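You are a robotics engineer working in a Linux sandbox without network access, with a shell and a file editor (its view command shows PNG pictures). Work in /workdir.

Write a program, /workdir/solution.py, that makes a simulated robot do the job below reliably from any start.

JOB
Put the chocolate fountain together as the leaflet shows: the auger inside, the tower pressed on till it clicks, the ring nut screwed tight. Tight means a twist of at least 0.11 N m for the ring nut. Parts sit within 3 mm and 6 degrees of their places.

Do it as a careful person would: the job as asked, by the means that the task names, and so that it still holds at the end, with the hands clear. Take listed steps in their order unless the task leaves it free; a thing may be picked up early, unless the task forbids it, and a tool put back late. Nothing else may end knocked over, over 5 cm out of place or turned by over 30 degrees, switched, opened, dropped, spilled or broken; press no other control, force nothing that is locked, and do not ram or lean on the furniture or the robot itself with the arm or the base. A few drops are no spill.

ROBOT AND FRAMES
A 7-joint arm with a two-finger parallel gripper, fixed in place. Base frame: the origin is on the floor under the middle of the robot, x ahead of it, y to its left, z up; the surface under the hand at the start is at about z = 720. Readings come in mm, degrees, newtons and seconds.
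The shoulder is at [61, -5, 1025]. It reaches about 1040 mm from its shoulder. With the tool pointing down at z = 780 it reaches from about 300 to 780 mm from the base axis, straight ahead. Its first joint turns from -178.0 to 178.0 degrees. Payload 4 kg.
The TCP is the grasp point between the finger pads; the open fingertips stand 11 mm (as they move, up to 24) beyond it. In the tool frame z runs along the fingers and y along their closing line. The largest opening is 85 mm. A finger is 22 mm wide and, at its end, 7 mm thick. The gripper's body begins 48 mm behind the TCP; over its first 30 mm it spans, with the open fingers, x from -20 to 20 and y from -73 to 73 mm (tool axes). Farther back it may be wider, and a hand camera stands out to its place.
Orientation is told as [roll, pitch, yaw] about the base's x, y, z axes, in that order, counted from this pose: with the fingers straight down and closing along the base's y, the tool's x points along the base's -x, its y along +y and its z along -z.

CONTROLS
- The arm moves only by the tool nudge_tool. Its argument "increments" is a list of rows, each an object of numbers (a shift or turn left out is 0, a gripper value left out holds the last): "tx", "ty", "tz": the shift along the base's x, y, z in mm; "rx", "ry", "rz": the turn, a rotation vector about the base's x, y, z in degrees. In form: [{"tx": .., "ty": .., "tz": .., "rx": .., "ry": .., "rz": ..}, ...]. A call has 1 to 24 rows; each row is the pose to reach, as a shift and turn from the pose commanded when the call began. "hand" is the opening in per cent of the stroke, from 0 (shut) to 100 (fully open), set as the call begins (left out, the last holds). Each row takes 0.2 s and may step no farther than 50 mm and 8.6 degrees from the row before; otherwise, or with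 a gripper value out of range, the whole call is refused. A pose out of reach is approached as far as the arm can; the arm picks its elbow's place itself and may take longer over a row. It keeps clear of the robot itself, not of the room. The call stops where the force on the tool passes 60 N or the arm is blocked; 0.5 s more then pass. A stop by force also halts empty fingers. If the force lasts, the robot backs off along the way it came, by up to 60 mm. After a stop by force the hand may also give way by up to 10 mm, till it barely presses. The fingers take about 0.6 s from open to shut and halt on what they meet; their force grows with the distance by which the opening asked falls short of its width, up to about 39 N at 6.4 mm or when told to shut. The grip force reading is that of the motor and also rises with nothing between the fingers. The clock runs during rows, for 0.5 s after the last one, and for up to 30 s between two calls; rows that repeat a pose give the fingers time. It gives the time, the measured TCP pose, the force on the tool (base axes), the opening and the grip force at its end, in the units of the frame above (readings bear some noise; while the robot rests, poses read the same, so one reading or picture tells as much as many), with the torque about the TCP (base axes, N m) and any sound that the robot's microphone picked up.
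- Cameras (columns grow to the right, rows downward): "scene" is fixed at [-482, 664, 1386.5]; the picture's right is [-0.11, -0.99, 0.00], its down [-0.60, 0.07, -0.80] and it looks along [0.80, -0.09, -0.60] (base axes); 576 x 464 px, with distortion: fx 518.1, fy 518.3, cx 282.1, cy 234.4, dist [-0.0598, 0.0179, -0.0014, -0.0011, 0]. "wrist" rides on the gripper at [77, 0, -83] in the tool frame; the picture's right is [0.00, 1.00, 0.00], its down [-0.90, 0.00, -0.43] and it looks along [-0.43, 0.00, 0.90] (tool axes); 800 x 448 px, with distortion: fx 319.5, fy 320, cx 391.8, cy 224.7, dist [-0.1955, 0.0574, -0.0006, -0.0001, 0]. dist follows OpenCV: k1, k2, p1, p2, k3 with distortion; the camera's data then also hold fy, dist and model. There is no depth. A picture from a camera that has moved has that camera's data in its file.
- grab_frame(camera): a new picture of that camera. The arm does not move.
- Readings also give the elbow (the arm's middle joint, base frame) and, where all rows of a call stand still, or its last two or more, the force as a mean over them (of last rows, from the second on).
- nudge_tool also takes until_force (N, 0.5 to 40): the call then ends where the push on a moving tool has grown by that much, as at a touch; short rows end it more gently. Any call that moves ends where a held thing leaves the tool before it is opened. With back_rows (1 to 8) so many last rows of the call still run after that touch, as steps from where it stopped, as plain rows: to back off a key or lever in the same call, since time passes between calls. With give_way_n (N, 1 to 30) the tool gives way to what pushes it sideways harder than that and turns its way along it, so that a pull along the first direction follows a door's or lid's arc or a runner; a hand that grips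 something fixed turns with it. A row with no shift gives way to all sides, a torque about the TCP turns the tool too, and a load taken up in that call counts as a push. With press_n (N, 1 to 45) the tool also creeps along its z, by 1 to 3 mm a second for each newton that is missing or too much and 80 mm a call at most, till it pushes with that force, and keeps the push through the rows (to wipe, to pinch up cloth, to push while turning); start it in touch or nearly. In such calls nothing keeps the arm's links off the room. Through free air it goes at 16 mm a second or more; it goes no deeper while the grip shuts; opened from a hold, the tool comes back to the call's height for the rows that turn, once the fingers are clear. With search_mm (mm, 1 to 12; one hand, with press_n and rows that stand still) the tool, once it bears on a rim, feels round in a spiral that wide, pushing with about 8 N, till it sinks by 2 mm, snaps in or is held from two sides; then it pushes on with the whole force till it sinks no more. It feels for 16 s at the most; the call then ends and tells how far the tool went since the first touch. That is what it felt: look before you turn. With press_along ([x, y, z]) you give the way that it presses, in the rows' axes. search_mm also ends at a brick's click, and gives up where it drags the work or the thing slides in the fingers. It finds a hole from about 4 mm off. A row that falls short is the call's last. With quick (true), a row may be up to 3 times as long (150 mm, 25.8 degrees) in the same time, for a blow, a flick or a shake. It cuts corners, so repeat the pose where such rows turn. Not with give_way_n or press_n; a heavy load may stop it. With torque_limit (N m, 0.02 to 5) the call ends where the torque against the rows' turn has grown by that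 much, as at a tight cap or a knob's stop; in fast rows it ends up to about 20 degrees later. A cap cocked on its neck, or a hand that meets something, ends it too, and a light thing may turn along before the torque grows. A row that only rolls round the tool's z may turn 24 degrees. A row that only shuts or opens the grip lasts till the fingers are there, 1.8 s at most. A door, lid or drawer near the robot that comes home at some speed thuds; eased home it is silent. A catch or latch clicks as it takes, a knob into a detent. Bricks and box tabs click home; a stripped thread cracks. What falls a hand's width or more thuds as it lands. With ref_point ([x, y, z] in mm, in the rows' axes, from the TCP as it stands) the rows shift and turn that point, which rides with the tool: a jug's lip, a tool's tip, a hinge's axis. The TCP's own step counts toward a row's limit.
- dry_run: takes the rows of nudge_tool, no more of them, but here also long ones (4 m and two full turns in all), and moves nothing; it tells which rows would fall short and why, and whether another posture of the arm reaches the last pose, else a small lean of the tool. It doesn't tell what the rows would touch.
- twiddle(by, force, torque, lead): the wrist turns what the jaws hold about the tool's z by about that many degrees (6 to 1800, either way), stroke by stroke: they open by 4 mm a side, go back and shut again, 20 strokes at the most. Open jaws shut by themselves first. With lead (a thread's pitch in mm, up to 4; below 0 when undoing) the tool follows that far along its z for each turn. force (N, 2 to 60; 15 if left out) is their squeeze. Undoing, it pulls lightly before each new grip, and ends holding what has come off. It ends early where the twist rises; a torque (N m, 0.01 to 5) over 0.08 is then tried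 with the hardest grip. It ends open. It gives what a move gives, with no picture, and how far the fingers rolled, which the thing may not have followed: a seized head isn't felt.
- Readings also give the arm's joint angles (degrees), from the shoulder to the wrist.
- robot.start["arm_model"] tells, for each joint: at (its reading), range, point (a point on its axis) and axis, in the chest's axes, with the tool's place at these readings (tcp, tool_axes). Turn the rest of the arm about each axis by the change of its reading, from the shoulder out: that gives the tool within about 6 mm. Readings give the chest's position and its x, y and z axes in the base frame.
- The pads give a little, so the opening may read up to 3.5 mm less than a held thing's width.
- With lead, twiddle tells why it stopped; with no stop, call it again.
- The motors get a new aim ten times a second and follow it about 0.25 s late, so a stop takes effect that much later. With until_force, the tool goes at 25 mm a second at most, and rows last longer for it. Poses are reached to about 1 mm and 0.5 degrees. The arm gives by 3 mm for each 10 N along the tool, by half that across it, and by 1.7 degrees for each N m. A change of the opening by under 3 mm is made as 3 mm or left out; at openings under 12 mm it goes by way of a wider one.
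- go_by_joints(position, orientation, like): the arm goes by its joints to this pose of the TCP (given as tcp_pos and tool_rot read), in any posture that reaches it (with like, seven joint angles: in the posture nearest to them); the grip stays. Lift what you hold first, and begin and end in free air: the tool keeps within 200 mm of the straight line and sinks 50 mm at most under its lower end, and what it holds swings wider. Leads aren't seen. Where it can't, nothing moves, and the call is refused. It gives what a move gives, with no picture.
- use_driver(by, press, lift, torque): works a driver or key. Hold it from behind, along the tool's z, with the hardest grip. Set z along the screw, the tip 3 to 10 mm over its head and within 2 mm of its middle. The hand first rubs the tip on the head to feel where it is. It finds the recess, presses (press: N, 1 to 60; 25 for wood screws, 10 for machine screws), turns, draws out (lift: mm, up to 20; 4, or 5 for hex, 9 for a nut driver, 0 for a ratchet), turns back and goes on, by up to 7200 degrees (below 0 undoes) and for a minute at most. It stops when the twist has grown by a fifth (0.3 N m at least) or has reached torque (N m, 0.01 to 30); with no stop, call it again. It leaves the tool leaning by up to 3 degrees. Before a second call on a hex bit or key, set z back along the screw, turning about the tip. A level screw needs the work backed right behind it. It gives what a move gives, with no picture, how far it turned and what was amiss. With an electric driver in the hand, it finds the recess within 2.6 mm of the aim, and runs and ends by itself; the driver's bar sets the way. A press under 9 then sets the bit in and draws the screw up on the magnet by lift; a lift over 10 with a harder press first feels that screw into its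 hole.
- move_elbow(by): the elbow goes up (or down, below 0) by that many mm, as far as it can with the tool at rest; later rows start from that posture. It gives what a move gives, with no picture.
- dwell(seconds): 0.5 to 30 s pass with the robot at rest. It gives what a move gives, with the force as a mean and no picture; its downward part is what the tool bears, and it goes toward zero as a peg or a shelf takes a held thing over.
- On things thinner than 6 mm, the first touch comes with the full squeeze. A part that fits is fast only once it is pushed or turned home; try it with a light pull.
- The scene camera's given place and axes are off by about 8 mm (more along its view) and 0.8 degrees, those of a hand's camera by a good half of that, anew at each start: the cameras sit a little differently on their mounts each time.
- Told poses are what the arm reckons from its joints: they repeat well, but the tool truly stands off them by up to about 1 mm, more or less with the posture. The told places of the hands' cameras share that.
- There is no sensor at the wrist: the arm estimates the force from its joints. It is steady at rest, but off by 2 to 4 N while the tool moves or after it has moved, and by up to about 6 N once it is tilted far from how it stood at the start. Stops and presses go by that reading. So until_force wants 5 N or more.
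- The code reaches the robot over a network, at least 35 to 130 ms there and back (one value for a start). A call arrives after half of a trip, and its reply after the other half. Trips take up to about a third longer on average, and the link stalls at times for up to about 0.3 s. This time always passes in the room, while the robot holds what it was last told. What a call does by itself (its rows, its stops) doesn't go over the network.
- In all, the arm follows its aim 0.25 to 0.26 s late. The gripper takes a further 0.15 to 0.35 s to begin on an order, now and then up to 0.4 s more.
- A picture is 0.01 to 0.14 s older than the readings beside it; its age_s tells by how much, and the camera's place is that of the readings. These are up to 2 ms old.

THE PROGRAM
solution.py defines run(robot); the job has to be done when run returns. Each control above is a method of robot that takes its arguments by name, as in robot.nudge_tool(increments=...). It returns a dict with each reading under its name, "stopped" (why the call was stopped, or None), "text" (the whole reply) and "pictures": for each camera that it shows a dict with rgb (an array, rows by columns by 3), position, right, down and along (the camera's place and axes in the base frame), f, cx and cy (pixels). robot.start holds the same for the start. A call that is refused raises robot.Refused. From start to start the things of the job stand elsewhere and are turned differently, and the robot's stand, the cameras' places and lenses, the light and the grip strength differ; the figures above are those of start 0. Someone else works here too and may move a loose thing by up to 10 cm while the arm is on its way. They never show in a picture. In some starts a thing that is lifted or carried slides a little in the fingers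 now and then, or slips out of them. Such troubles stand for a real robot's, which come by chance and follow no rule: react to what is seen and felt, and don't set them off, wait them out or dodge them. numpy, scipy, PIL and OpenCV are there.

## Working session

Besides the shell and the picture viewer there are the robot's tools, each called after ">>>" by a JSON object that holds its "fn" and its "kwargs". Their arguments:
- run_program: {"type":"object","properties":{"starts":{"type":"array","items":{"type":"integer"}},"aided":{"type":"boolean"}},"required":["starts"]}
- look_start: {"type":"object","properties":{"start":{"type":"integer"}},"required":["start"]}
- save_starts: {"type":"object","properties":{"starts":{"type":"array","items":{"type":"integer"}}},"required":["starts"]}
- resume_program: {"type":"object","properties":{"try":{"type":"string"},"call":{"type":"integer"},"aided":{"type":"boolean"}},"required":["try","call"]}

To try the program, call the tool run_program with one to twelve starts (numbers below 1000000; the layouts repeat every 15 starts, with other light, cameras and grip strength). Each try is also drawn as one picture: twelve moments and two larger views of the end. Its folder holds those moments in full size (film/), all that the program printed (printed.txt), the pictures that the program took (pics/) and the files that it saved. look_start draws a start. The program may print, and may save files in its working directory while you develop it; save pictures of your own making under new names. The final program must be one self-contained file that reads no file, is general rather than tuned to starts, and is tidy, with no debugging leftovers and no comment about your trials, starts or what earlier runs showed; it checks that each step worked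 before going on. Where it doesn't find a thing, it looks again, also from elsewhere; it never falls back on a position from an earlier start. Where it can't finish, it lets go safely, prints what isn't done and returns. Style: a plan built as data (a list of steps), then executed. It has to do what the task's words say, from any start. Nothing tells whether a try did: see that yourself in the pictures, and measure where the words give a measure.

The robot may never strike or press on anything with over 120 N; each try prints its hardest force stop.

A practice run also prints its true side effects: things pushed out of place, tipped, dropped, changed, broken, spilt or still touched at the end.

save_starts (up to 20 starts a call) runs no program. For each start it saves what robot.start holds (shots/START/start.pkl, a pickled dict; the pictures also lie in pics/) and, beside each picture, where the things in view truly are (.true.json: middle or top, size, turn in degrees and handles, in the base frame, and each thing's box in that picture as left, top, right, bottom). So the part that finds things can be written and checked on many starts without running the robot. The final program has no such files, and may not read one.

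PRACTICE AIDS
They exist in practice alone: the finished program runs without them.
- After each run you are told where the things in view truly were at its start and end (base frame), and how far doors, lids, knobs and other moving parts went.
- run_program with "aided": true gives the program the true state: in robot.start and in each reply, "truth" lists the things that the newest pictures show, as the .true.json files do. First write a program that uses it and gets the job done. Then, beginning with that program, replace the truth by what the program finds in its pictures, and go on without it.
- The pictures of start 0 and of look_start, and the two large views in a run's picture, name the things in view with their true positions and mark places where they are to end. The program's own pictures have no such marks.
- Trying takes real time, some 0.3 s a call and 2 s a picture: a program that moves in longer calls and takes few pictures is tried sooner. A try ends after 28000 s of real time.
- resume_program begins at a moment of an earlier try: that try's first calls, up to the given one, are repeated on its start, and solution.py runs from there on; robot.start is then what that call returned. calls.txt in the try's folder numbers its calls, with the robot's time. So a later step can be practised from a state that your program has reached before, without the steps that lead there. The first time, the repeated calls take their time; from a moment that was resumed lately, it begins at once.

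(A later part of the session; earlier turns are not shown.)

```bash
cd /workdir; cat dev/src/d_hand.py dev/src/e_arm.py dev/src/f_find.py
```

```text
# ---------------------------------------------------------------- the robot's shape and joints

SHOULDER = np.array([60.0, 0.0, 1024.9])
UPPER_ARM, FOREARM, HAND_LENGTH, ELBOW_OFFSET = 420.8, 314.3, 309.5, 12.3
JOINT_LOW = np.array([-170, -120, -170, 6, -170, -113, -171])
JOINT_HIGH = np.array([170, 120, 170, 141, 170, 113, 171])
TOOL_DOWN = np.diag([-1.0, 1.0, -1.0])
LENS = Pose([77, 0, -83], spin(-25.5, 1))
OPEN = 85.0


def fingertip(gap):
    """How far the fingertips stand beyond the TCP."""
    return 11 + 0.93 * (np.sqrt(57.15 ** 2 - (gap / 2 - 4.9) ** 2) - 43.04)


@lru_cache(None)
def fingers(gap, margin=0.0):
    """The two pads and then their links, in the tool frame."""
    tip, inner = fingertip(gap), gap / 2

    def slice_of(side, half_width, y0, y1, z):
        return face(-half_width - margin, half_width + margin, side * (y0 - margin / 2), side * (y1 + margin), z)

    pieces = [((11, inner, inner + 7, tip + margin), (11, inner, inner + 7, tip - 38), 3.5),
              ((8, inner + 7, inner + 12, tip - 9), (9, inner + 7, inner + 16, tip - 38), 5),
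              ((12, inner + 1, inner + 17, tip - 38), (14, inner + 1, inner + 32, tip - 50), 7),
              ((19.5, inner + 1, inner + 13, tip - 42), (19.5, 6, 25, -78), 7),
              ((14, inner + 12, inner + 32, tip - 50), (14, 30, 56 + 0.2 * gap, -92), 10)]
    return [Block(slice_of(side, *near), slice_of(side, *far), spacing=spacing)
            for near, far, spacing in pieces for side in (-1, 1)]


HAND_BODY = [Block(face(-20, 20, -36, 36, -62), face(-34, 34, -43, 43, -92), spacing=9),
             Block(face(-38, 38, -40, 40, -92), face(-44, 44, -44, 44, -140), spacing=14),
             Block(LENS.outer(np.array(face(-22, 22, -22, 22, 2))), LENS.outer(np.array(face(-22, 22, -22, 22, -32))),
                   spacing=7),
             Block(face(-64, 100, -15, 15, -100), face(-64, 100, -15, 15, -135), spacing=14),
             Block(face(-46, 90, -48, 48, -135), face(-46, 90, -48, 48, -178), spacing=20),
             Block(face(-46, 46, -46, 46, -178), face(-48, 48, -55, 55, -355), spacing=28)]


@lru_cache(None)
def hand_points(gap):
    return np.vstack([block.skin for block in fingers(gap) + HAND_BODY])


def joints_for(tool):
    """The joint angles that reach a tool pose with the elbow up, or None."""
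    wrist = tool.at(-HAND_LENGTH) - SHOULDER
    cosine = (wrist @ wrist - UPPER_ARM ** 2 - FOREARM ** 2) / (2 * UPPER_ARM * FOREARM)
    if abs(cosine) > 1:
        return None
    elbow, heading = np.degrees(np.arccos(cosine)), bearing(wrist)
    lift = bearing([wrist[2], np.hypot(*wrist[:2])]) - bearing([UPPER_ARM + FOREARM * cosine,
                                                                FOREARM * np.sqrt(1 - cosine ** 2)])
    rest = (spin(heading) @ spin(lift + elbow, 1)).T @ tool.R @ spin(180)
    roll = bearing(rest[:, 2])
    roll = wrapped(roll + 180) if abs(roll) > 125 else roll
    rest = spin(-roll) @ rest
    bend = bearing([rest[2, 2], rest[0, 2]])
    joints = np.array([heading, lift, 0, elbow, -roll, bend, -bearing((spin(-bend, 1) @ rest)[:, 0])])
    return joints if ((JOINT_LOW <= joints) & (joints <= JOINT_HIGH)).all() else None


def tool_at(joints):
    upper = spin(joints[0]) @ spin(joints[1], 1)
    fore = upper @ spin(-joints[2]) @ spin(joints[3], 1)
    hand = fore @ spin(-joints[4]) @ spin(joints[5], 1) @ spin(180 - joints[6])
    return Pose(SHOULDER + upper @ [0, -ELBOW_OFFSET, UPPER_ARM] + fore @ [0, ELBOW_OFFSET, FOREARM]
                + HAND_LENGTH * hand[:, 2], hand)


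def hand_turn(heading, lean):
    """The tool's axes with its camera toward heading and its fingers leaning that way from straight down."""
    return spin(heading) @ spin(-lean, 1) @ spin(180, 0)


def distance_of(points, world, without=(), cap=40.0):
    """The least distance between the points and the world's bodies."""
    least = cap
    for shape, pose in bodies_of(world, without):
        offsets = points - pose.outer(shape.middle)
        near = np.einsum("pd,pd->p", offsets, offsets) < (shape.reach + max(least, 0)) ** 2
        if near.any():
            least = min(least, float(shape.distance(pose.inner(points[near])).min()))
    return least


def clearance(tool, gap, world, load=None, without=()):
    """The room left round the hand and its load, which is a part's name and its pose in the tool frame."""
    points = hand_points(round(gap))
    if load:
        points = np.vstack([points, load[1].outer(SHAPES[load[0]].skin)])
    points = tool.outer(points)
    column = np.hypot(*(points[points[:, 2] < SHOULDER[2]] - SHOULDER)[:, :2].T).min(initial=999) - 110
    return min(distance_of(points, world, without), points[:, 2].min() - TABLE_Z, column)


def raised(tool, rise):
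    """The tool that much higher, and drawn in as far as the arm's reach asks; or None."""
    inward = unit((SHOULDER - tool.p) * [1, 1, 0])
    for pull in range(0, int(1.5 * rise) + 1, 10):
        lifted = tool.shifted(rise * UP + pull * inward)
        if joints_for(lifted) is not None:
            return lifted
    return None


def route(joints, goal, gap, world, load=None):
    """Joint postures that lead to the goal clear of everything, by way of raised ones where needed; or None."""
    def room(posture):
        return clearance(tool_at(posture), gap, world, load)

    def free(a, b, margin):
        count = int(np.abs(b - a).max() / 3 + np.linalg.norm(tool_at(a).p - tool_at(b).p) / 15) + 2
        return all(room(a + (b - a) * share) > margin for share in np.linspace(0, 1, count))

    def ways_up(posture):
        tool, margin, ways = tool_at(posture), min(room(posture) - 3, 10), {0: []}
        for rise, back in product((40, 80, 130, 190, 260), (0, 50, 100)):
            stops = [tool.shifted(-back * tool.axis)] if back else []
            stops.append(raised((stops or [tool])[0], rise))
            way = [joints_for(stop) if stop else None for stop in stops]
            if rise not in ways and all(b is not None and free(a, b, margin) for a, b in zip([posture] + way, way)):
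                ways[rise] = way
        return ways

    end = joints_for(goal)
    if end is None:
        return None
    if free(joints, end, 25):
        return [end]
    ups, downs = ways_up(joints), ways_up(end)
    for margin, (up, down) in product((25, 15, 8), sorted(product(ups, downs), key=sum)):
        if free((ups[up] or [joints])[-1], (downs[down] or [end])[-1], margin):
            return ups[up] + downs[down][::-1] + [end]
    return None


def viewpoints(target, distance, heading, lean=12):
    """Tool poses in reach that have the target in the free part of the wrist picture, the wished-for one first."""
    sight = LENS.p + distance * spin(-12.5, 1)[:, 2]
    choices = product((0, 20, -20, 45, -45, 80, -80, 120, -120), (0, 8, -8, 16, 25), (0, 10, 20, 30))
    for aside, forward, outward in sorted(choices, key=lambda c: abs(c[0]) / 3 + abs(c[1]) + c[2]):
        axes = turn(outward * unit(np.cross(target - SHOULDER, UP))) @ hand_turn(heading + aside, lean + forward)
        tool = Pose(target - axes @ sight, axes)
        if joints_for(tool) is not None:
            yield tool


# ---------------------------------------------------------------- the robot's controls

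class Arm:
    """The robot's controls, with their latest readings."""

    def __init__(self, robot):
        self.robot, self.mount, self.tower_clicked = robot, Pose(), False
        self._read(robot.start)

    def _read(self, reply):
        axes = Rotation.from_euler("xyz", reply["tool_rot"], degrees=True).as_matrix() @ TOOL_DOWN
        self.tool, self.joints = Pose(reply["tcp_pos"], axes), np.array(reply["joint angles"], float)
        self.gap, self.force = float(reply["finger_gap"]), np.array(reply["ft_force"], float)
        for sound in re.findall("snap|pop", str(reply.get("heard"))):
            self.tower_clicked = sound == "snap"

    def call(self, control, **arguments):
        """Runs a control and returns why it stopped, if it did."""
        try:
            reply = getattr(self.robot, control)(**arguments)
        except self.robot.Refused as refusal:
            raise Trouble(f"{control} was refused: {refusal}")
        self._read(reply)
        return reply["stopped"]

    def look(self):
        """A wrist picture, taken at rest."""
        self.call("dwell", seconds=0.5)
        covers = [(block, self.tool) for block in fingers(round(self.gap), 2.0) + HAND_BODY[:1]]
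        return View(self.robot.grab_frame(camera="wrist")["pictures"]["wrist"], self.mount, covers)

    def set_gap(self, gap):
        return self.call("nudge_tool", increments=[{}] * 4, hand=float(np.clip(gap / OPEN, 0, 1) * 100))

    def glide(self, goal, pace=15.0, **options):
        """A straight move of pace mm a row at most."""
        change = np.r_[goal.p - self.tool.p, turn_of(goal.R @ self.tool.R.T)]
        count = min(int(max(np.linalg.norm(change[:3]) / pace, np.linalg.norm(change[3:]) / 4)) + 1, 24)
        rows = [dict(zip(("tx", "ty", "tz", "rx", "ry", "rz"), map(float, change * (row + 1) / count)))
                for row in range(count)]
        return self.call("nudge_tool", increments=rows, **options)

    def settle(self, goal, tolerance=0.35):
        """Nudges the tool until it stands at the goal; friction in the joints leaves it a little off after a move."""
        for _ in range(5):
            miss = goal.p - self.tool.p
            if np.linalg.norm(miss * [1, 1, 0.4]) < tolerance and np.linalg.norm(turn_of(goal.R @ self.tool.R.T)) < 0.4:
                return
            if self.glide(goal, pace=6):
                return

    def swing(self, posture):
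        """A move by the joints, in legs that are short enough to keep to the straight way between the postures."""
        start, legs = self.joints, int(np.abs(posture - self.joints).max() / 110) + 1
        for leg in range(legs):
            joints = start + (posture - start) * (leg + 1) / legs
            tool = tool_at(joints)
            angles = Rotation.from_matrix(tool.R @ TOOL_DOWN).as_euler("xyz", degrees=True)
            stopped = self.call("go_by_joints", position=tool.p.tolist(), orientation=angles.tolist(),
                                like=joints.tolist())
            if stopped:
                return stopped
        return None


# ---------------------------------------------------------------- finding the kit

BASE_ON_BOARD = Pose([45, 0, 0])
PEGS_ON_BOARD = {"pin": Pose([90, -150, 0]), "peg": Pose([85, -255, 0])}
FLAT, LOOSE, FIXED = (20, 20, 0, 0, 0, 5), (6, 6, 3, 8, 8, 8), (0,) * 6
FOUND = 0.45


def peaks(scores, places, apart, count):
    """The indices of the best scores whose places lie apart."""
    scores, found = np.array(scores, float), []
    while len(found) < count and np.isfinite(scores).any():
        found.append(int(scores.argmax()))
        scores[np.linalg.norm(places - places[found[-1]], axis=1) < apart] = -np.inf
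    return found


def find_board(view):
    """The rough pose of the pink board that has the red base on it, or None."""
    xs, ys = np.arange(-500, 1000, 8), np.arange(-1000, 1000, 8)
    places, plain = grid(xs, ys, [BOARD_Z]), np.median(view.pinkness)
    red = (sample(view.pinkness, view.project(places + 26 * UP)) > plain + 0.65) & view.sees(places + 26 * UP)
    filled = cv2.GaussianBlur(red.reshape(len(xs), len(ys)).astype(np.float32), None, 5).ravel()
    pinkness = np.clip(view.pinkness, plain - 0.4, plain + 0.4)
    rim, _ = SHAPES["board"].edges(None, 6)
    shifts = grid(steps_within(30, 6), steps_within(30, 6), [0])[:, None]
    best, best_contrast = None, 0.12
    for index, heading in product([i for i in peaks(filled, places, 100, 5) if filled[i] > 0.4], range(0, 360, 3)):
        board = Pose(places[index], spin(heading)) @ BASE_ON_BOARD.inverse()
        lines = board.outer(rim * [0.93, 0.97, 1]), board.outer(rim * [1.07, 1.03, 1])
        seen = view.sees(lines[0]) & view.sees(lines[1])
        inside, outside = (sample(pinkness, view.project(line[seen] + shifts)) for line in lines)
        contrast = (inside - outside).sum(1) / max(seen.sum(), len(rim) / 2)
        if contrast.max() > best_contrast:
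            best, best_contrast = board.shifted(shifts[contrast.argmax(), 0]), contrast.max()
    return best


def square(reach, step):
    return grid(steps_within(reach, step), steps_within(reach, step), [0])


def best_of(name, poses, shifts, views, world):
    """The best match among all of these poses at all of these shifts."""
    scores = np.array([scan(name, pose, shifts, views, world) for pose in poses])
    which, shift = np.unravel_index(scores.argmax(), scores.shape)
    return poses[which].shifted(shifts[shift])


def find_fixtures(board, views):
    """The base, the board with its pegs and the leaflet, from the board's rough pose; or None."""
    base = board @ BASE_ON_BOARD
    facing = [view for view in views if view.trace(SHAPES["base"], base, [], 5)[2] > 0.4]
    for view in facing:
        view.place(view.mount, base.p - best_of("base", [base], square(60, 1.5), [view], {}).p)
    world = fit({"base": base}, {"base": FIXED}, facing, drift=40)
    world = fit(world, {"base": FLAT}, views, drift=0.3, remount=True)
    if support("base", world["base"], views, world)[0] < FOUND:
        return None
    boards = [Pose(world["base"].p, spin(angle) @ board.R) @ BASE_ON_BOARD.inverse() for angle in steps_within(9, 0.4)]
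    world["board"] = best_of("board", boards, square(2, 1), views, world)
    world = fit(world, {"base": FLAT, "board": FLAT}, views, drift=0.3, remount=True)
    return {**world, **{name: world["board"] @ place for name, place in PEGS_ON_BOARD.items()}}


def find_leaflet(views, world):
    behind = world["board"] @ Pose([250, 0, TABLE_Z - BOARD_Z])
    guess = best_of("leaflet", [behind @ Pose(R=spin(angle)) for angle in steps_within(24, 1.5)],
                    grid(steps_within(80, 3), steps_within(130, 4), [0]) @ behind.R.T, views[:2], world)
    return fit({**world, "leaflet": guess}, {"leaflet": FLAT}, views, reach=4)["leaflet"]


def rests(name):
    """The ways in which a part can rest on a level surface, with its middle over the origin, the usual ones first."""
    shape = SHAPES[name]

    def resting(axes):
        lowest = (shape.section @ [-np.hypot(*axes[2, :2]), axes[2, 2]]).min()
        return Pose(-lowest * UP - axes @ shape.middle * [1, 1, 0], axes)

    standing, inverted = [resting(np.eye(3))], [resting(spin(180, 0))]
    if name == "tower":
        return [[resting(spin(heading) @ spin(94, 1)) for heading in range(0, 360, 5)], standing + inverted]
    if name in ("auger", "ring nut"):
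        step = 6 if name == "auger" else 15
        return [standing, [resting(spin(heading) @ spin(90, 1)) for heading in range(0, 360, step)]]
    return [standing, inverted]


def grounded(places, world, ramp=20.0):
    """The places put down on the board or the table. Near the board's edge a part rests on both."""
    outside = (np.abs(world["board"].inner(places)[..., :2]) - BOARD_TOP[-1][:2]).max(-1)
    return places * [1, 1, 0] + np.interp(outside, [0, ramp], [BOARD_Z, TABLE_Z])[..., None] * UP


def cluttered_tiles(views, world):
    """Squares of the table round the board, those first in which the pictures show most that isn't known yet.

    Each comes with the three views that show it best, wiped of what is known.
    """
    tiles = world["board"].outer(grid(np.arange(-170, 340, 60), steps_within(480, 60), [0]))
    points = (tiles[:, None] + square(24, 12) + 10 * UP).reshape(-1, 3)
    wiped = [view.wiped(bodies_of(world, ["board", "pin"])) for view in views]
    seen = np.array([view.sees(points, bodies_of(world)) for view in views]).reshape(len(views), len(tiles), -1)
    clutter = [sample(cv2.GaussianBlur(np.linalg.norm(view.outline, axis=2), None, 5), view.project(points))
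               for view in wiped]
    clutter = (np.reshape(clutter, seen.shape) * seen).sum(0) / (seen.sum(0) + 0.5)
    clutter *= world["board"].inner(points)[:, 0].reshape(clutter.shape) > -160
    worth = seen.mean(2) ** 2 / [np.linalg.norm(view.camera.p - tiles, axis=1) for view in views]
    return [(tiles[i], [wiped[k] for k in np.argsort(worth[:, i])[-3:]])
            for i in np.argsort(-np.sort(clutter)[:, -4:].mean(1))]


def leanings(name, pose, count=2):
    """The pose, and the part leant a little to all sides about its middle."""
    middle, step = pose.outer(SHAPES[name].middle), np.degrees(2.2 / SHAPES[name].reach)
    return [pose.turned(turn(pose.R @ lean), middle) for lean in square(count, 1) * step]


def refined(name, guess, views, world):
    """The guess fitted to the pictures, and how sure it is that the part is there."""
    views = sorted(views, key=lambda view: -view.trace(SHAPES[name], guess, bodies_of(world, [name]), 5)[2]
                   / np.linalg.norm(view.camera.p - guess.p))
    shifts = grid(steps_within(6, 1), steps_within(6, 1), (-2.5, 0, 2.5))
    guess = best_of(name, leanings(name, guess), shifts, views[:3], world)
    pose = fit({**world, name: guess}, {name: LOOSE}, views)[name]
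    share, in_view = support(name, pose, views, world)
    return pose, share * min(in_view / 0.5, 1)


def find_part(name, views, world):
    """The part's pose anywhere on the table, or None."""
    tiles, spots = cluttered_tiles(views, world), square(30, 2.5) @ world["board"].R.T
    best, best_score = None, 0.7
    for group in rests(name):
        guesses, scores = [], []
        for (tile, near_views), rest in product(tiles[:max(900 // len(group), 16)], group):
            shifts = grounded(tile + spots, world) - tile
            matches = scan(name, rest.shifted(tile), shifts, near_views, {})
            guesses.append(rest.shifted(tile + shifts[matches.argmax()]))
            scores.append(matches.max())
        for index in peaks(scores, np.array([guess.p for guess in guesses]), 15, 6):
            if scores[index] < 0.6 * max(scores):
                break
            pose, share = refined(name, guesses[index], views, world)
            if share > FOUND and share + scores[index] > best_score:
                best, best_score = pose, share + scores[index]
        if best:
            return best
    return None
```

```bash
cd /workdir; cat dev/src/g_grips.py; cat dev/rec.py dev/mk.sh dev/load.py
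```

```text
# ---------------------------------------------------------------- ways to hold the parts

@dataclass(frozen=True)
class Grip:
    """A way to hold a part: the tool's pose in the part's frame, and the finger gaps when shut and when open."""
    tool: Pose
    width: float
    opening: float
    cost: float = 0.0


@dataclass(frozen=True)
class Hold:
    """A grip at one of its headings round a part, with the tool's pose in the room."""
    grip: Grip
    tool: Pose
    cost: float


def grip_at(axes, in_part, in_tool, width, opening, cost):
    """The grip that brings a point of the part to a point that is given from the middle of the fingertips."""
    return Grip(Pose(in_part - axes @ (in_tool + fingertip(width) * UP), axes), width, opening, cost)


def ring_grips(width, lowest, leans, cost=0.0):
    """Grips across a ring from above, with the pads' lowest corners at the given height. The first lean is best."""
    grips = []
    for lean, (play, tightness) in product(leans, ((16, 0), (8, 6))):
        sine = np.sin(np.radians(lean))
        aside = -5 * sine - lean / 10
        height = lowest + 11 * abs(sine) + aside * sine
        grips.append(grip_at(hand_turn(0, lean), height * UP, aside * EX, width, width + play,
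                             cost + tightness + 0.3 * abs(lean - leans[0])))
    return grips


def side_grips(width, height, past, leans, cost=0.0):
    """Grips across a rod at the given height, with the fingertips so far past its axis. The first lean is best."""
    return [grip_at(hand_turn(0, lean), height * UP, -past * UP, width, width + play,
                    cost + tightness + 0.3 * abs(wrapped(lean - leans[0])))
            for lean, (play, tightness) in product(leans, ((22, 0), (12, 6)))]


def wall_grips():
    """Pinches of the bowl's wall, with the hand leaning outward and the camera to either side."""
    return [grip_at(spin(25, 1) @ hand_turn(side, 0), np.array([77.5, 0, 18]), np.zeros(3), 6.8, opening, cost)
            for side, (opening, cost) in product((90, -90), ((30, 0), (22, 6)))]


GRIPS = {
    "bowl": wall_grips(),
    "auger": ring_grips(21, 100, (0, 12, -12, 24)) + side_grips(21, 100, 7, (65, 50, 78), 20),
    "tower": side_grips(42.3, 66, 13, (68, 58, 76)) + side_grips(38.4, 91, 13, (70, 60, 80), 10),
    "large tier": ring_grips(50.6, 17.5, (50, 56)),
    "medium tier": ring_grips(46.8, 18, (15, 28, 40, 3)),
    "small tier": ring_grips(42, 18, (15, 28, 40, 3)),
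    "crown": ring_grips(56.8, 1.5, (10, 22, 0, 35)) + ring_grips(56.8, 3.5, (10, 22, 0), 8),
    "ring nut": ring_grips(40, 8, (8, 0, 20, 32)) + side_grips(40, 13, 6, (70, 55), 40),
}
SHIFTING_GRIPS = {
    "tower": side_grips(42.3, 66, 13, (90, -90, 110, -110, -70)) + side_grips(46.4, 35, 13, (90, -90, 110, -110), 10),
    "auger": side_grips(21, 61, 7, (90, -90, 110, -110, -70)),
    "ring nut": ring_grips(40, 10, (-12, -25, 45)) + side_grips(40, 11, 6, (90, -90, 110, -110), 10),
}
BACK_OFF = 55.0


def backed_off(tool, by=BACK_OFF):
    return tool.shifted(-by * tool.axis)


def strain(joints):
    """How near the arm is to its limits, or to postures in which it can't move the tool finely."""
    _, _, _, elbow, roll, bend, twist = np.abs(joints)
    return (0.5 * max(25 - elbow, 0) + 0.4 * max(25 - bend, 0) + 0.3 * max(bend - 100, 0) + 0.3 * max(elbow - 130, 0)
            + 0.05 * roll + 0.3 * max(roll - 90, 0) + 0.01 * twist + 0.2 * max(twist - 150, 0))


def hold_cost(name, grip, tool, rise, world):
    """What speaks against taking or leaving a part so, and moving it straight up by rise; None if it can't be."""
    path = [(tool, grip.width), (tool, grip.opening), (backed_off(tool, 25), grip.opening),
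            (backed_off(tool), grip.opening)] + [(tool.shifted(share * rise * UP), grip.width) for share in (0.3, 0.6, 1)]
    postures = [joints_for(pose) for pose, _ in (path[0], path[3], path[-1])]
    if any(joints is None for joints in postures) or np.ptp(postures, axis=0).max() > 70:
        return None
    tips = tool.outer(hand_points(round(grip.width)))
    if tips[:, 2].min() < TABLE_Z + 0.7 or distance_of(tips, {"board": world["board"]}) < 0.7:
        return None
    room = 12.0
    for pose, gap in path:
        room = min(room, distance_of(pose.outer(hand_points(round(gap))), world, [name, "board"], cap=room))
        if room < 2:
            return None
    return grip.cost + 0.4 * (12 - room) ** 2 + max(map(strain, postures)) + 25 * abs(tool.R[2, 1])


def holds(name, pose, grips, rise, world, step=15):
    """The ways in which the hand can be on the part at this pose, the best first."""
    found = []
    for grip, heading in product(grips, range(0, 360, step)):
        tool = pose @ Pose(R=spin(heading)) @ grip.tool
        cost = hold_cost(name, grip, tool, rise, world) if tool.axis[2] < -0.1 else None
        if cost is not None:
            found.append(Hold(grip, tool, cost))
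    return sorted(found, key=lambda hold: hold.cost)


# ---- practice recorder
import pickle as _pickle, traceback as _tb, time as _time
np.set_printoptions(suppress=True, precision=1, linewidth=200)
_LOG = []
def _say(*a): _LOG.append(f'[{len(_R.log) - 1} {_R.t:.0f}s] ' + ' '.join(str(x) for x in a))
class _Rec:
    def __init__(s, robot):
        s._r = robot; s.start = robot.start; s.Refused = robot.Refused; s.log = [('start', {}, robot.start)]; s.t = 0
    def __getattr__(s, name):
        def f(**kw):
            try: rep = getattr(s._r, name)(**kw)
            except s.Refused as e:
                s.log.append((name, kw, str(e))); _say('REFUSED', name, e); raise
            s.log.append((name, kw, rep)); s.t = rep.get('time', s.t)
            if rep.get('heard') or rep.get('stopped') or name == 'twiddle':
                _say(name, 'heard', rep.get('heard'), '|', (rep.get('stopped') or '')[:90], rep.get('tcp_pos'), rep.get('ft_force'), rep.get('finger_gap'), rep.get('fingers rolled', ''))
            return rep
        return f
def _wrap(name, after=None, before=None):
    f = getattr(Job, name)
    def g(self, *a):
        b = before(self, *a) if before else None
        r = f(self, *a)
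        if after: after(self, r, b, *a)
        return r
    setattr(Job, name, g)
def _d(a, b): return f'{a.p - b.p} {angle_between(a.axis, b.axis):.1f}deg'
_wrap('take', before=lambda s, n, h: _say('TAKE', n, 'cost %.0f' % h.cost, 'lean %.0f' % angle_between(h.tool.axis, -UP), 'open', h.grip.opening, joints_for(h.tool).round()), after=lambda s, r, b, n, h: _say('  gap', s.grip.width))
_wrap('look_closely', before=lambda s, n: s.world[n], after=lambda s, r, b, n: _say('  close look', _d(s.world[n], b)))
def _mg(s, r, b, v):
    t = s.arm.tool.shifted(v.drift); p = t @ s.grip.tool.inverse()
    _say('  grip', _d(s.grip.tool.inverse(), b.inverse()), 'sup %.2f' % support(s.held, p, [v], s.world)[0], 'drift', v.drift, 'at', p.p - s.world['base'].p, 'tilt %.1f' % p.tilt)
_wrap('measure_grip', before=lambda s, v: s.grip.tool, after=_mg)
def _at(s): p = s.arm.tool @ s.grip.tool.inverse(); return p.p - s.world['base'].p
_wrap('lower', before=lambda s, a, e, o, **k: _at(s) - o, after=lambda s, r, b, a, e, o, *k: _say('  lower', b, '->', _at(s) - o, s.arm.force)) if 0 else None
_low = Job.lower
def _lower(s, a, e, o, steer):
    b = _at(s) - o; r = _low(s, a, e, o, steer); _say('  lower', b, '->', _at(s) - o, 'F', s.arm.force); return r
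Job.lower = _lower
_wrap('find_on_fountain', after=lambda s, r, b, n, v: _say('  SEAT', n, r and (_d(r, s.on_axis(PLACES[n].seat)), '%.2f' % support(n, r, [v], s.world)[0]), 'drift', v.drift))
_wrap('put_down', before=lambda s, t: _say('PUT DOWN', s.held, t.p))
_wrap('find_missing', before=lambda s: [n for n in PLACES if n not in s.world], after=lambda s, r, b: b and _say('SEARCHED', {n: n in s.world and (s.world[n].outer(SHAPES[n].middle).round().tolist(), round(s.world[n].tilt)) for n in b}))
_run = run; _print = print
def print(*a): _print(*a); _say('>>>', *a)
def run(robot):
    global _R
    _R = _Rec(robot)
    try: _run(_R)
    except Exception: print(_tb.format_exc())
    finally:
        open('log.txt', 'w').write('\n'.join(_LOG) + '\n')
        if not getattr(robot, 'replay', False): _pickle.dump(_R.log, open('rec.pkl', 'wb'))
cd /workdir; if [ "$1" = final ]; then cat dev/src/*.py > solution.py; else cat dev/src/*.py dev/rec.py > solution.py; fi; python3 -m py_compile solution.py && wc -l solution.py
import glob,pickle,sys,time
for _f in sorted(glob.glob('/workdir/dev/src/*.py')): exec(compile(open(_f).read(),_f,'exec'))
from PIL import Image
np.set_printoptions(suppress=True,precision=2,linewidth=200)
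def log_of(run): return pickle.load(open(glob.glob(f'/workdir/runs/{run}*')[0]+'/log.pkl','rb'))
def view_of(l,mount=Pose()):
    tool=Pose(l['p'],l['R']); cov=[(b,tool) for b in fingers(round(l.get('gap',85)),2.0)+HAND_BODY[:1]] if l.get('cam','wrist')=='wrist' else []
    v=View(l['pic'],mount if l.get('cam','wrist')=='wrist' else Pose(),cov); v.rgb=l['pic']['rgb']; v.tool=tool; return v
def overlay(v,world,names=None,k=1.0,box=None,dot=1):
    x0,y0,x1,y1=box or (0,0,*v.size); M=np.array([[k,0,-k*x0],[0,k,-k*y0]])
    im=cv2.warpAffine(v.rgb,M,(int(k*(x1-x0)),int(k*(y1-y0))),flags=cv2.INTER_CUBIC)
    for n in names or world:
        P,N,s=v.trace(SHAPES[n],world[n],bodies_of(world,[n]),4)
        for u in v.project(P)@M[:,:2].T+M[:,2]: cv2.circle(im,tuple(np.round(u*8).astype(int)),8*dot-3,(0,80,255),-1,cv2.LINE_AA,3)
    return im
def zoom(v,world,n,size=420,names=None):
    P,N,s=v.trace(SHAPES[n],world[n],[],4)
    if len(P)==0: return np.zeros((size,size,3),np.uint8)
    uv=v.project(P); c=(uv.min(0)+uv.max(0))/2; h=(uv.max(0)-uv.min(0)).max()/2+10
    im=overlay(v,world,names or [n],size/2/h,(c[0]-h,c[1]-h,c[0]+h,c[1]+h)); return cv2.resize(im,(size,size))
def sheet(ims,cols,out='/tmp/m.png'):
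    h=max(i.shape[0] for i in ims); w=max(i.shape[1] for i in ims); W=np.zeros((h*((len(ims)+cols-1)//cols),w*cols,3),np.uint8)
    for j,i in enumerate(ims): W[j//cols*h:j//cols*h+i.shape[0],j%cols*w:j%cols*w+i.shape[1]]=i
    Image.fromarray(W).save(out)
TRUE={'fountain base':'base','fountain bowl':'bowl','fountain tower':'tower','chocolate fountain kit board':'board','chocolate fountain leaflet':'leaflet'}
DEBUG=False
def rec_of(run): return pickle.load(open(sorted(glob.glob(f'/workdir/runs/*{run}'))[-1]+'/rec.pkl','rb'))
def shots_of(rec):
    out=[]; truth={}
    for i,(n,kw,r) in enumerate(rec):
        if isinstance(r,str): continue
        if 'tcp_pos' in r: last=r
        for t in r.get('truth') or []: truth[TRUE.get(t['name'],t['name'])]=t
        if n=='grab_frame':
            R=Rotation.from_euler('xyz',last['tool_rot'],degrees=True).as_matrix()@TOOL_DOWN
            out.append(dict(i=i,cam=kw['camera'],pic=r['pictures'][kw['camera']],p=np.array(last['tcp_pos']),R=R,gap=last['finger_gap'],truth=dict(truth)))
    return out
```

```bash
cd /workdir; cat dev/src/h_job.py
```

```text
# ---------------------------------------------------------------- the job

@dataclass(frozen=True)
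class Place:
    """Where a part belongs. Heights are those of its foot over the foot of the base.

    The part is lined up anew at each gate on its way down. Play is how far it may sit off the fountain's axis.
    """
    seat: float
    gates: tuple
    play: float


PLACES = {
    "bowl": Place(52, (92, 65), 0.6),
    "auger": Place(60, (100, 78), 0.5),
    "tower": Place(55, (200, 186, 120, 66), 0.1),
    "large tier": Place(94, (215, 127), 0.3),
    "medium tier": Place(120, (215, 153), 0.3),
    "small tier": Place(146, (215, 175), 0.3),
    "crown": Place(181, (218, 205), 0.5),
    "ring nut": Place(190, (218, 205), 0.3),
}
NUT_TIGHT_HEIGHT, NUT_TORQUE, THREAD_PITCH = 184.0, 0.2, 2.0
LIFT = 35.0
SEARCH_ORDER = ("bowl", "large tier", "medium tier", "small tier", "crown", "ring nut", "auger", "tower")
FEELERS = [reach * spin(angle)[:, 0] for reach, first in ((0, 0), (1.3, 0), (2.4, 45))
           for angle in range(first, 360, 90 if reach else 360)]

# Where the wrist camera looks: the spot on the board, the distance, the turn aside and the lean.
OVERVIEW = ((10, 0, 0), 430, 0, 12)
LEAFLET_VIEW = ((300, 0, 90), 420, 0, 45)
SIDE_VIEWS = (((10, 230, 0), 350, 25, 12), ((50, -250, 0), 350, -25, 12))
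FURTHER_VIEWS = (((170, 250, 0), 380, -50, 20), ((170, -250, 0), 380, 50, 20), ((-90, 0, 0), 380, 0, 12),
                 ((0, 430, 0), 380, 0, 12), ((0, -430, 0), 380, 0, 12))


class Job:
    """What is known of the table, and the actions that the plan is made of."""

    def __init__(self, robot):
        self.robot, self.arm = robot, Arm(robot)
        self.world, self.mounted = {}, []
        self.held, self.grip = None, None

    # ------------------------------------------------------------ moving

    def check(self, stopped):
        if self.held and abs(self.arm.gap - self.grip.width) > 4:
            name, self.held = self.held, None
            raise Trouble(f"the {name} has left the fingers")
        if stopped:
            raise Trouble(f"the arm was stopped: {stopped}")

    def route_to(self, goal):
        load = self.held and (self.held, self.grip.tool.inverse())
        return route(self.arm.joints, goal, self.arm.gap, self.world, load)

    def travel(self, *goals):
        """Goes to the first of the goals to which there is a clear way."""
        for goal in goals:
            postures = self.route_to(goal)
            if postures:
                for posture in postures:
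                    self.check(self.arm.swing(posture))
                return
        raise Trouble("there is no clear way for the hand")

    def look_at(self, spot, distance, aside, lean):
        board = self.world["board"]
        goals = viewpoints(board.outer(np.array(spot, float)), distance, bearing(board.R[:, 0]) + aside, lean)
        self.travel(*islice(goals, 12))
        return self.arm.look()

    def on_axis(self, height):
        return self.world["base"].shifted(height * UP)

    # ------------------------------------------------------------ looking

    def survey(self):
        """Finds the board, the leaflet and the parts, and how the wrist camera sits on its mount."""
        board = self.rough_board()
        self.world = {"board": board, "leaflet": board @ Pose([220, 0, 0])}
        self.arm.set_gap(OPEN)
        views = [self.look_at(*view) for view in (OVERVIEW, LEAFLET_VIEW) + SIDE_VIEWS]
        over_base = raised(Pose(board.outer(np.array([35, 0, 100])), hand_turn(bearing(board.p - SHOULDER), 0)), 110)
        for twist in (-115, 0, 115):
            self.travel(over_base @ Pose(R=spin(twist)))
            views.append(self.arm.look())
        world = find_fixtures(board, views)
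        if not world:
            raise Trouble("the fountain's base is not to be seen")
        world["leaflet"] = find_leaflet(views, world)
        for name in SEARCH_ORDER:
            pose = find_part(name, views, world)
            if pose:
                world[name] = pose
        slacks = {"base": FLAT, "board": FLAT, **{name: LOOSE for name in PLACES if name in world}}
        self.world = fit(world, slacks, views, reach=1.5, drift=0.3, remount=True)
        self.arm.mount = views[0].mount
        self.find_missing()

    def rough_board(self):
        board = find_board(View(self.robot.grab_frame(camera="scene")["pictures"]["scene"]))
        for heading in (30, -20, 80, -70):
            if board:
                break
            self.travel(*islice(viewpoints(SHOULDER * [1, 1, 0] + spin(heading) @ [560, 0, BOARD_Z], 520, heading), 5))
            board = find_board(self.arm.look())
        if not board:
            raise Trouble("the kit's board is not to be seen")
        return board

    def find_missing(self):
        """Looks for the parts whose places aren't known, from more and more sides."""
        views = []
        for more in ((OVERVIEW,) + SIDE_VIEWS, FURTHER_VIEWS):
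            missing = [name for name in SEARCH_ORDER if name not in self.world and name != self.held]
            views += [self.look_at(*view) for view in more if missing]
            for name in missing:
                pose = find_part(name, views, self.world)
                if pose:
                    self.world[name] = pose

    def take_stock(self):
        """Checks that the loose parts still lie where they did, and finds those that don't."""
        view = self.look_at(*OVERVIEW)
        for name in [name for name in PLACES if name in self.world and name not in self.mounted]:
            pose = fit(self.world, {name: (1.5, 1.5, 0.5, 0.5, 0.5, 1)}, [view])[name]
            share, in_view = support(name, pose, [view], self.world)
            if in_view > 0.3 and share < 0.33:
                del self.world[name]
        self.find_missing()

    def look_closely(self, name):
        """Corrects a part's pose from a picture taken just before the hand goes for it."""
        view, pose = self.arm.look(), self.world[name]
        guess = best_of(name, leanings(name, pose, 1), square(7, 0.7), [view], self.world)
        guess = pose.shifted(guess.outer(SHAPES[name].middle) - pose.outer(SHAPES[name].middle))
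        self.world = fit({**self.world, name: guess}, {name: (3, 3, 0.7, 1.5, 1.5, 3)}, [view], reach=4)
        if support(name, self.world[name], [view], self.world)[0] < 0.35:
            del self.world[name]
            raise Trouble(f"the {name} is no longer where it was")

    def look_at_fountain(self):
        """A picture whose camera is placed by the fountain's edges, which makes up for the arm's own error."""
        view, world = self.arm.look(), dict(self.world)
        if self.held:
            world[self.held] = self.arm.tool @ self.grip.tool.inverse()
        slacks = {name: np.array([1, 1, 0.3, 1, 1, 0]) * PLACES[name].play for name in self.mounted}
        fit(world, {"base": FIXED, **slacks}, [view], reach=3, drift=1.0)
        return view

    def measure_grip(self, view):
        """Finds how the held part sits in the fingers now."""
        name, tool = self.held, self.arm.tool.shifted(view.drift)
        pose, pivot = tool @ self.grip.tool.inverse(), tool.at(fingertip(self.arm.gap) - 8)
        step = np.degrees(1.5 / SHAPES[name].reach)
        poses = [pose.turned(turn(angle * tool.R[:, 1]), pivot) for angle in steps_within(max(3 * step, 8), step)]
        guess = best_of(name, poses, grid(steps_within(7, 0.7), (0,), steps_within(7, 0.7)) @ tool.R.T, [view], self.world)
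        fits = [fit({**self.world, name: start}, {name: (1.5, 0.7, 1.5, 2, 3, 2)}, [view], reach=3, axes=tool.R)[name]
                for start in (pose, guess)]
        shares = [support(name, found, [view], self.world)[0] + bonus for found, bonus in zip(fits, (0.03, 0))]
        if max(shares) > 0.3:
            self.grip = replace(self.grip, tool=fits[int(np.argmax(shares))].inverse() @ tool)

    def find_on_fountain(self, name, view):
        """The part's pose at its seat or anywhere above it, or None."""
        place = PLACES[name]
        shifts = grid((-1, 0, 1), (-1, 0, 1), np.arange(-8, place.gates[0] - place.seat, 0.7))
        guess = best_of(name, leanings(name, self.on_axis(place.seat)), shifts, [view], self.world)
        fits = [fit({**self.world, name: start}, {name: (1, 1, 2, 3, 3, 1)}, [view], reach=3)[name]
                for start in (self.on_axis(place.seat), guess)]
        shares = [support(name, found, [view], self.world)[0] + bonus for found, bonus in zip(fits, (0.03, 0))]
        return fits[int(np.argmax(shares))] if max(shares) > 0.33 else None

    # ------------------------------------------------------------ taking and leaving

    def best_hold(self, name, pose, world):
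        """The best hold on the part at this pose that also serves to put it on the fountain, or None."""
        place, best = PLACES[name], None
        rise = LIFT if np.hypot(*(pose.p - world["base"].p)[:2]) > 20 else self.on_axis(place.gates[0]).p[2] - pose.p[2]
        for grip in sorted(GRIPS[name], key=lambda grip: grip.cost):
            picks = holds(name, pose, [grip], rise, world)
            seats = picks and holds(name, self.on_axis(place.seat), [grip], place.gates[0] - place.seat, world, 30)
            if seats and (not best or picks[0].cost + seats[0].cost - grip.cost < best.cost):
                best = replace(picks[0], cost=picks[0].cost + seats[0].cost - grip.cost)
        return best

    def take(self, name, hold):
        """Picks the part up, after a last look at it."""
        seen_at = self.world[name]
        self.travel(backed_off(hold.tool))
        self.arm.set_gap(hold.grip.opening)
        self.look_closely(name)
        pose = self.world[name]
        tool = hold.tool.turned(swing(seen_at.axis, pose.axis), seen_at.p).shifted(pose.p - seen_at.p)
        if hold_cost(name, hold.grip, tool, LIFT, self.world) is None:
            raise Trouble(f"the {name} has to be taken another way")
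        self.check(self.arm.glide(backed_off(tool, 10), pace=5, until_force=12))
        self.check(self.arm.glide(tool, pace=2, until_force=12))
        self.arm.settle(tool, 0.6)
        self.arm.set_gap(0)
        del self.world[name]
        if abs(self.arm.gap - hold.grip.width) > 3:
            raise Trouble(f"the fingers did not shut on the {name} as planned")
        self.held, self.grip = name, replace(hold.grip, tool=pose.inverse() @ self.arm.tool, width=self.arm.gap)
        self.check(self.arm.glide(self.arm.tool.shifted(LIFT * UP), pace=6))
        self.measure_grip(self.arm.look())

    def release(self):
        """Lets go of the part and draws the hand back along its fingers."""
        name, self.held = self.held, None
        self.world[name] = self.arm.tool @ self.grip.tool.inverse()
        self.arm.set_gap(self.grip.opening)
        self.check(self.arm.glide(backed_off(self.arm.tool), pace=8))

    def spare_places(self, name, worlds):
        """Poses on the board at which the part lies free in all these worlds, the roomiest first."""
        board, shape = self.world["board"], SHAPES[name]
        turns = rests(name)[0]
        places = []
        for spot, rest in product(board.outer(grid(steps_within(120, 30), steps_within(300, 30), [0])), turns[::6]):
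            pose = rest.shifted(spot)
            skin = pose.outer(shape.skin[::3])
            if (np.abs(board.inner(skin)[:, :2]) < BOARD_TOP[-1][:2]).all():
                room = min(distance_of(skin, world, [name, "board"], 70) for world in worlds)
                places.append((room - 0.1 * abs(np.hypot(*(spot - SHOULDER)[:2]) - 520), room, pose))
        return [pose for _, room, pose in sorted(places, key=lambda place: -place[0]) if room > 15]

    def shift(self, name, later):
        """Lays the part somewhere from where it can be put on the fountain, once the world is as later."""
        picks = [self.grip] if self.held else holds(name, self.world[name], GRIPS[name] + SHIFTING_GRIPS.get(name, []),
                                                    LIFT, self.world, 10)
        if not picks:
            raise Trouble(f"the hand can't get at the {name}")
        if not self.held:
            self.take(name, picks[0])
        for pose in self.spare_places(name, (self.world, later))[:60]:
            ways = holds(name, pose, [self.grip], LIFT, self.world, 10)
            if ways and ways[0].cost < self.grip.cost + 25 and self.best_hold(name, pose, later):
                return self.put_down(ways[0].tool)
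        raise Trouble(f"there is no room for the {name}")

    def put_down(self, tool):
        in_part = self.grip.tool
        self.travel(tool.shifted(LIFT * UP))
        self.measure_grip(self.arm.look())
        sunk = min((tool @ grip.inverse()).outer(SHAPES[self.held].skin)[:, 2].min() for grip in (in_part, self.grip.tool))
        self.arm.glide(tool.shifted((BOARD_Z + 5 - sunk) * UP), pace=5, until_force=8)
        self.arm.glide(self.arm.tool.shifted(-7 * UP), pace=1.2, until_force=5)
        name = self.held
        self.release()
        self.world[name] = refined(name, self.world[name], [self.arm.look()], self.world)[0]

    def make_room(self):
        """Moves any part out of the way that the hand couldn't get at once the fountain has grown beside it."""
        later = dict(self.world)
        for name, place in PLACES.items():
            if name in self.world and not self.best_hold(name, self.world[name], later):
                if not holds(name, self.world[name], GRIPS[name] + SHIFTING_GRIPS.get(name, []), LIFT, later, 10):
                    self.shift(name, later)
            later[name] = self.on_axis(place.seat)

    # ------------------------------------------------------------ building

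    def mount(self, name):
        """Puts the part on the fountain, and checks that it sits there."""
        if not self.held:
            self.take_stock()
            if name not in self.world:
                raise Trouble(f"the {name} is not to be seen")
            if self.is_seated(name, self.world[name]):
                return self.count_as_mounted(name)
            hold = self.best_hold(name, self.world[name], self.world)
            if not hold:
                self.shift(name, self.world)
                hold = self.best_hold(name, self.world[name], self.world)
            if not hold:
                raise Trouble(f"the {name} lies badly")
            self.take(name, hold)
        self.insert(name)
        if name == "tower":
            self.press_tower()
        self.release()
        pose = self.find_on_fountain(name, self.look_at_fountain())
        if not pose:
            del self.world[name]
            raise Trouble(f"the {name} is not on the fountain")
        self.world[name] = pose
        if not self.is_seated(name, pose):
            raise Trouble(f"the {name} does not sit right")
        self.count_as_mounted(name)

    def is_seated(self, name, pose):
        off = pose.p - self.on_axis(PLACES[name].seat).p
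        return np.hypot(*off[:2]) < 2.5 and abs(off[2]) < 2.2 and pose.tilt < 4

    def count_as_mounted(self, name):
        self.world[name] = self.on_axis(PLACES[name].seat)
        self.mounted.append(name)

    def insert(self, name):
        """Lowers the held part to its seat. Where it catches, it is lifted and tried again a little aside."""
        place = PLACES[name]
        rise = place.gates[0] - place.seat
        ways = holds(name, self.on_axis(place.seat), [self.grip], rise, self.world, 10)
        if not ways:
            self.shift(name, self.world)
            raise Trouble(f"the {name} had turned in the fingers")
        self.travel(*[way.tool.shifted(rise * UP) for way in ways[:6]])
        for gate, end in zip(place.gates, place.gates[1:] + (place.seat - 1.5,)):
            for feeler in FEELERS:
                drift = self.line_up(gate, feeler)
                stopped = self.lower(gate, end, feeler - drift, steer=end > place.seat)
                self.check(None)
                height = (self.arm.tool.shifted(drift) @ self.grip.tool.inverse()).p[2] - self.on_axis(0).p[2]
                if not stopped or height < place.seat + 2.5:
                    break
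                self.check(self.arm.glide(self.arm.tool.shifted((gate + 1 - height) * UP), pace=4))
            else:
                raise Trouble(f"the {name} does not go down")

    def tool_for(self, height, offset):
        """The tool pose, near the present one, that holds the part upright on the fountain's axis at this height."""
        part = self.arm.tool @ self.grip.tool.inverse()
        return Pose(self.on_axis(height).p + offset, swing(part.axis, UP) @ part.R) @ self.grip.tool

    def line_up(self, height, feeler):
        """Brings the held part over the fountain's axis by sight, and returns the arm's error there."""
        for _ in range(3):
            view = self.look_at_fountain()
            self.check(None)
            self.measure_grip(view)
            goal = self.tool_for(height, feeler - view.drift)
            small = np.linalg.norm(goal.p - self.arm.tool.p) < 4 and angle_between(goal.axis, self.arm.tool.axis) < 2.5
            self.arm.settle(goal)
            if small:
                break
        return view.drift

    def lower(self, start, end, offset, steer):
        """Goes down till the part meets something. Where it is free to, it is steered along the axis in short legs."""
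        legs = int((start - end) / 18) + 1 if steer else 1
        for height in np.linspace(start, end, legs + 1)[1:]:
            stopped = self.arm.glide(self.tool_for(height, offset), pace=4 if steer else 2, until_force=7)
            if stopped:
                return stopped
        return None

    def press_tower(self):
        """Pushes down with what the hand holds or stands on, till the tower clicks."""
        for force in (22, 28, 34):
            if not self.arm.tower_clicked:
                self.arm.call("nudge_tool", increments=[{}] * 6, press_n=force, press_along=[0, 0, -1])
        self.arm.glide(self.arm.tool.shifted(2 * UP), pace=1)
        if not self.arm.tower_clicked:
            raise Trouble("the tower does not click")

    def hover_over_top(self, tip_height, gap):
        """Brings the hand upright over the fountain's top, as near as its reach allows.

        Returns the tool pose that has the fingertips at this height when they are so far apart.
        """
        out = bearing(self.world["base"].p - SHOULDER)
        choices = []
        for lean, twist in product((0, 1, 2, 3, 4, 6, 8), (-40, -10, -70, 20, 50)):
            axes = hand_turn(out, lean) @ spin(twist)
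            tool = Pose(self.on_axis(tip_height + 6).p - (fingertip(gap) - 6) * axes[:, 2], axes)
            hover = tool.shifted(30 * UP).turned(hand_turn(out, lean + 3) @ hand_turn(out, lean).T, tool.p + 30 * UP)
            if joints_for(tool.shifted(2 * UP)) is not None:
                choices.append((tool, tool.shifted(30 * UP) if joints_for(tool.shifted(30 * UP)) is not None else hover))
        for tool, hover in choices:
            if self.route_to(hover):
                self.travel(hover)
                return tool
        raise Trouble("the fountain's top is out of reach")

    def keep_tower_clicked(self):
        """Presses the tower home again with the fingertips, if it was heard to come loose."""
        if "tower" in self.mounted and not self.arm.tower_clicked:
            top = self.world["ring nut" if "ring nut" in self.mounted else "tower"]
            gap, top = (28, top.at(22)) if "ring nut" in self.mounted else (20, top.at(146))
            tool = self.hover_over_top(top[2] - self.on_axis(0).p[2], gap)
            self.arm.set_gap(gap)
            tool = tool.shifted(-self.look_at_fountain().drift)
            self.arm.glide(tool.shifted(5 * UP), pace=4, until_force=8)
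            self.arm.glide(tool, pace=1.5, until_force=6)
            self.press_tower()
            self.check(self.arm.glide(self.arm.tool.shifted(20 * UP), pace=5))

    def tighten_nut(self):
        """Screws the ring nut down till the twist has risen, and checks that it sits low enough for that."""
        name = "ring nut"
        self.keep_tower_clicked()
        height = self.world[name].p[2] - self.on_axis(0).p[2]
        tool = self.hover_over_top(height + 10, 40)
        self.arm.set_gap(54)
        tool = tool.shifted(-self.look_at_fountain().drift)
        self.check(self.arm.glide(tool, pace=4, until_force=10))
        for _ in range(12):
            self.arm.settle(tool, 0.3)
            stopped = self.arm.call("twiddle", by=300, force=20, torque=NUT_TORQUE, lead=THREAD_PITCH) or ""
            if not self.arm.tower_clicked:
                self.arm.set_gap(0)
                self.press_tower()
                self.arm.set_gap(54)
            elif "torque" in stopped:
                break
            sunk = min(tool.p[2] - self.arm.tool.p[2], tool.at(fingertip(40))[2] - self.on_axis(194).p[2])
            tool = tool.shifted(-max(sunk, 0) * UP)
            self.arm.glide(tool)
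        self.arm.set_gap(60)
        self.check(self.arm.glide(backed_off(self.arm.tool, 18), pace=5))
        self.mounted.remove(name)
        self.world[name] = self.find_on_fountain(name, self.look_at_fountain()) or self.world[name]
        self.mounted.append(name)
        if "torque" not in stopped or self.world[name].p[2] > self.on_axis(NUT_TIGHT_HEIGHT + 1.8).p[2]:
            raise Trouble("the ring nut is not tight")

    def withdraw(self):
        """Takes the hand clear, and checks that everything is still in its place."""
        self.keep_tower_clicked()
        view = self.look_at((45, 0, 120), 330, 0, 40)
        for name in self.mounted:
            pose = fit(self.world, {name: (1, 1, 1, 1, 1, 1)}, [view])[name]
            share, in_view = support(name, pose, [view], self.world)
            if in_view > 0.3 and share < 0.25:
                raise Trouble(f"the {name} is not in its place")

    # ------------------------------------------------------------ when something has gone wrong

    def back_out(self):
        """Gets the hand into free air, with the part if it holds one."""
        if self.held:
            self.arm.glide(self.arm.tool.shifted(10 * UP), pace=3, until_force=15)
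            return
        self.arm.set_gap(self.arm.gap + 12)
        if clearance(self.arm.tool, self.arm.gap, self.world) < 40:
            self.arm.glide(backed_off(self.arm.tool, 45), pace=5, until_force=15)

    def give_up(self):
        """Puts down what the hand holds and takes the hand clear, as far as that can be done."""
        with suppress(Trouble):
            if self.held:
                self.shift(self.held, self.world)
        with suppress(Trouble):
            if "board" in self.world and not self.held:
                self.look_at(*OVERVIEW)


@dataclass(frozen=True)
class Step:
    aim: str
    action: object
    arguments: tuple = ()
    attempts: int = 3


PLAN = [
    Step("find the kit", Job.survey, attempts=2),
    Step("make room round the base", Job.make_room, attempts=4),
    Step("put the bowl on the base", Job.mount, ("bowl",), 7),
    Step("stand the auger on the shaft", Job.mount, ("auger",), 7),
    Step("press the tower on over the auger", Job.mount, ("tower",), 7),
    Step("slide the large tier down the tower", Job.mount, ("large tier",), 7),
    Step("slide the medium tier down the tower", Job.mount, ("medium tier",), 7),
    Step("slide the small tier down the tower", Job.mount, ("small tier",), 7),
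    Step("put the crown on", Job.mount, ("crown",), 7),
    Step("set the ring nut on its thread", Job.mount, ("ring nut",), 7),
    Step("screw the ring nut tight", Job.tighten_nut, attempts=4),
    Step("check the fountain with the hand clear", Job.withdraw, attempts=2),
]


def carry_out(job, step):
    for _ in range(step.attempts):
        try:
            step.action(job, *step.arguments)
            return True
        except Trouble as trouble:
            print(f"{step.aim}: {trouble}")
            with suppress(Trouble):
                job.back_out()
    return False


def run(robot):
    job = Job(robot)
    for index, step in enumerate(PLAN):
        if not carry_out(job, step):
            job.give_up()
            print("Not done: " + "; ".join(later.aim for later in PLAN[index:]) + ".")
            return
    print("The fountain is put together.")
```

```bash
cd /workdir; ls runs/014_start15 runs/014_start15/pics | head -40; tail -5 runs/014_start15/log.txt
```

```text
runs/014_start15:
calls.txt
film
film.png
log.txt
pics
printed.txt
solution.py

runs/014_start15/pics:
000_scene.json
000_scene.png
000_wrist.json
000_wrist.png
001_scene.json
001_scene.png
008_wrist.json
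008_wrist.png
012_wrist.json
012_wrist.png
015_wrist.json
015_wrist.png
019_wrist.json
019_wrist.png
025_wrist.json
025_wrist.png
030_wrist.json
030_wrist.png
035_wrist.json
035_wrist.png
039_wrist.json
039_wrist.png
044_wrist.json
044_wrist.png
054_wrist.json
054_wrist.png
059_wrist.json
059_wrist.png
069_wrist.json
069_wrist.png
[588 753s]   grip [-0.3 -0.  -0.5] 0.2deg sup 0.57 drift [ 1.1 -0.4 -0.6] at [ 0.3  0.3 79.2] tilt 0.2
[590 756s]   lower [-0.6  0.3 77.9] -> [-0.2  0.9 64.6] F [-4.1  2.1  8.2]
[594 762s]   SEAT auger ('[ 1.1  1.4 12.2] 0.1deg', '0.69') drift [ 1.2 -0.5 -0.6]
[594 762s] >>> stand the auger on the shaft: the auger does not sit right
[599 770s] >>> Not done: stand the auger on the shaft; press the tower on over the auger; slide the large tier down the tower; slide the medium tier down the tower; slide the small tier down the tower; put the crown on; set the ring nut on its thread; screw the ring nut tight; check the fountain with the hand clear.
```

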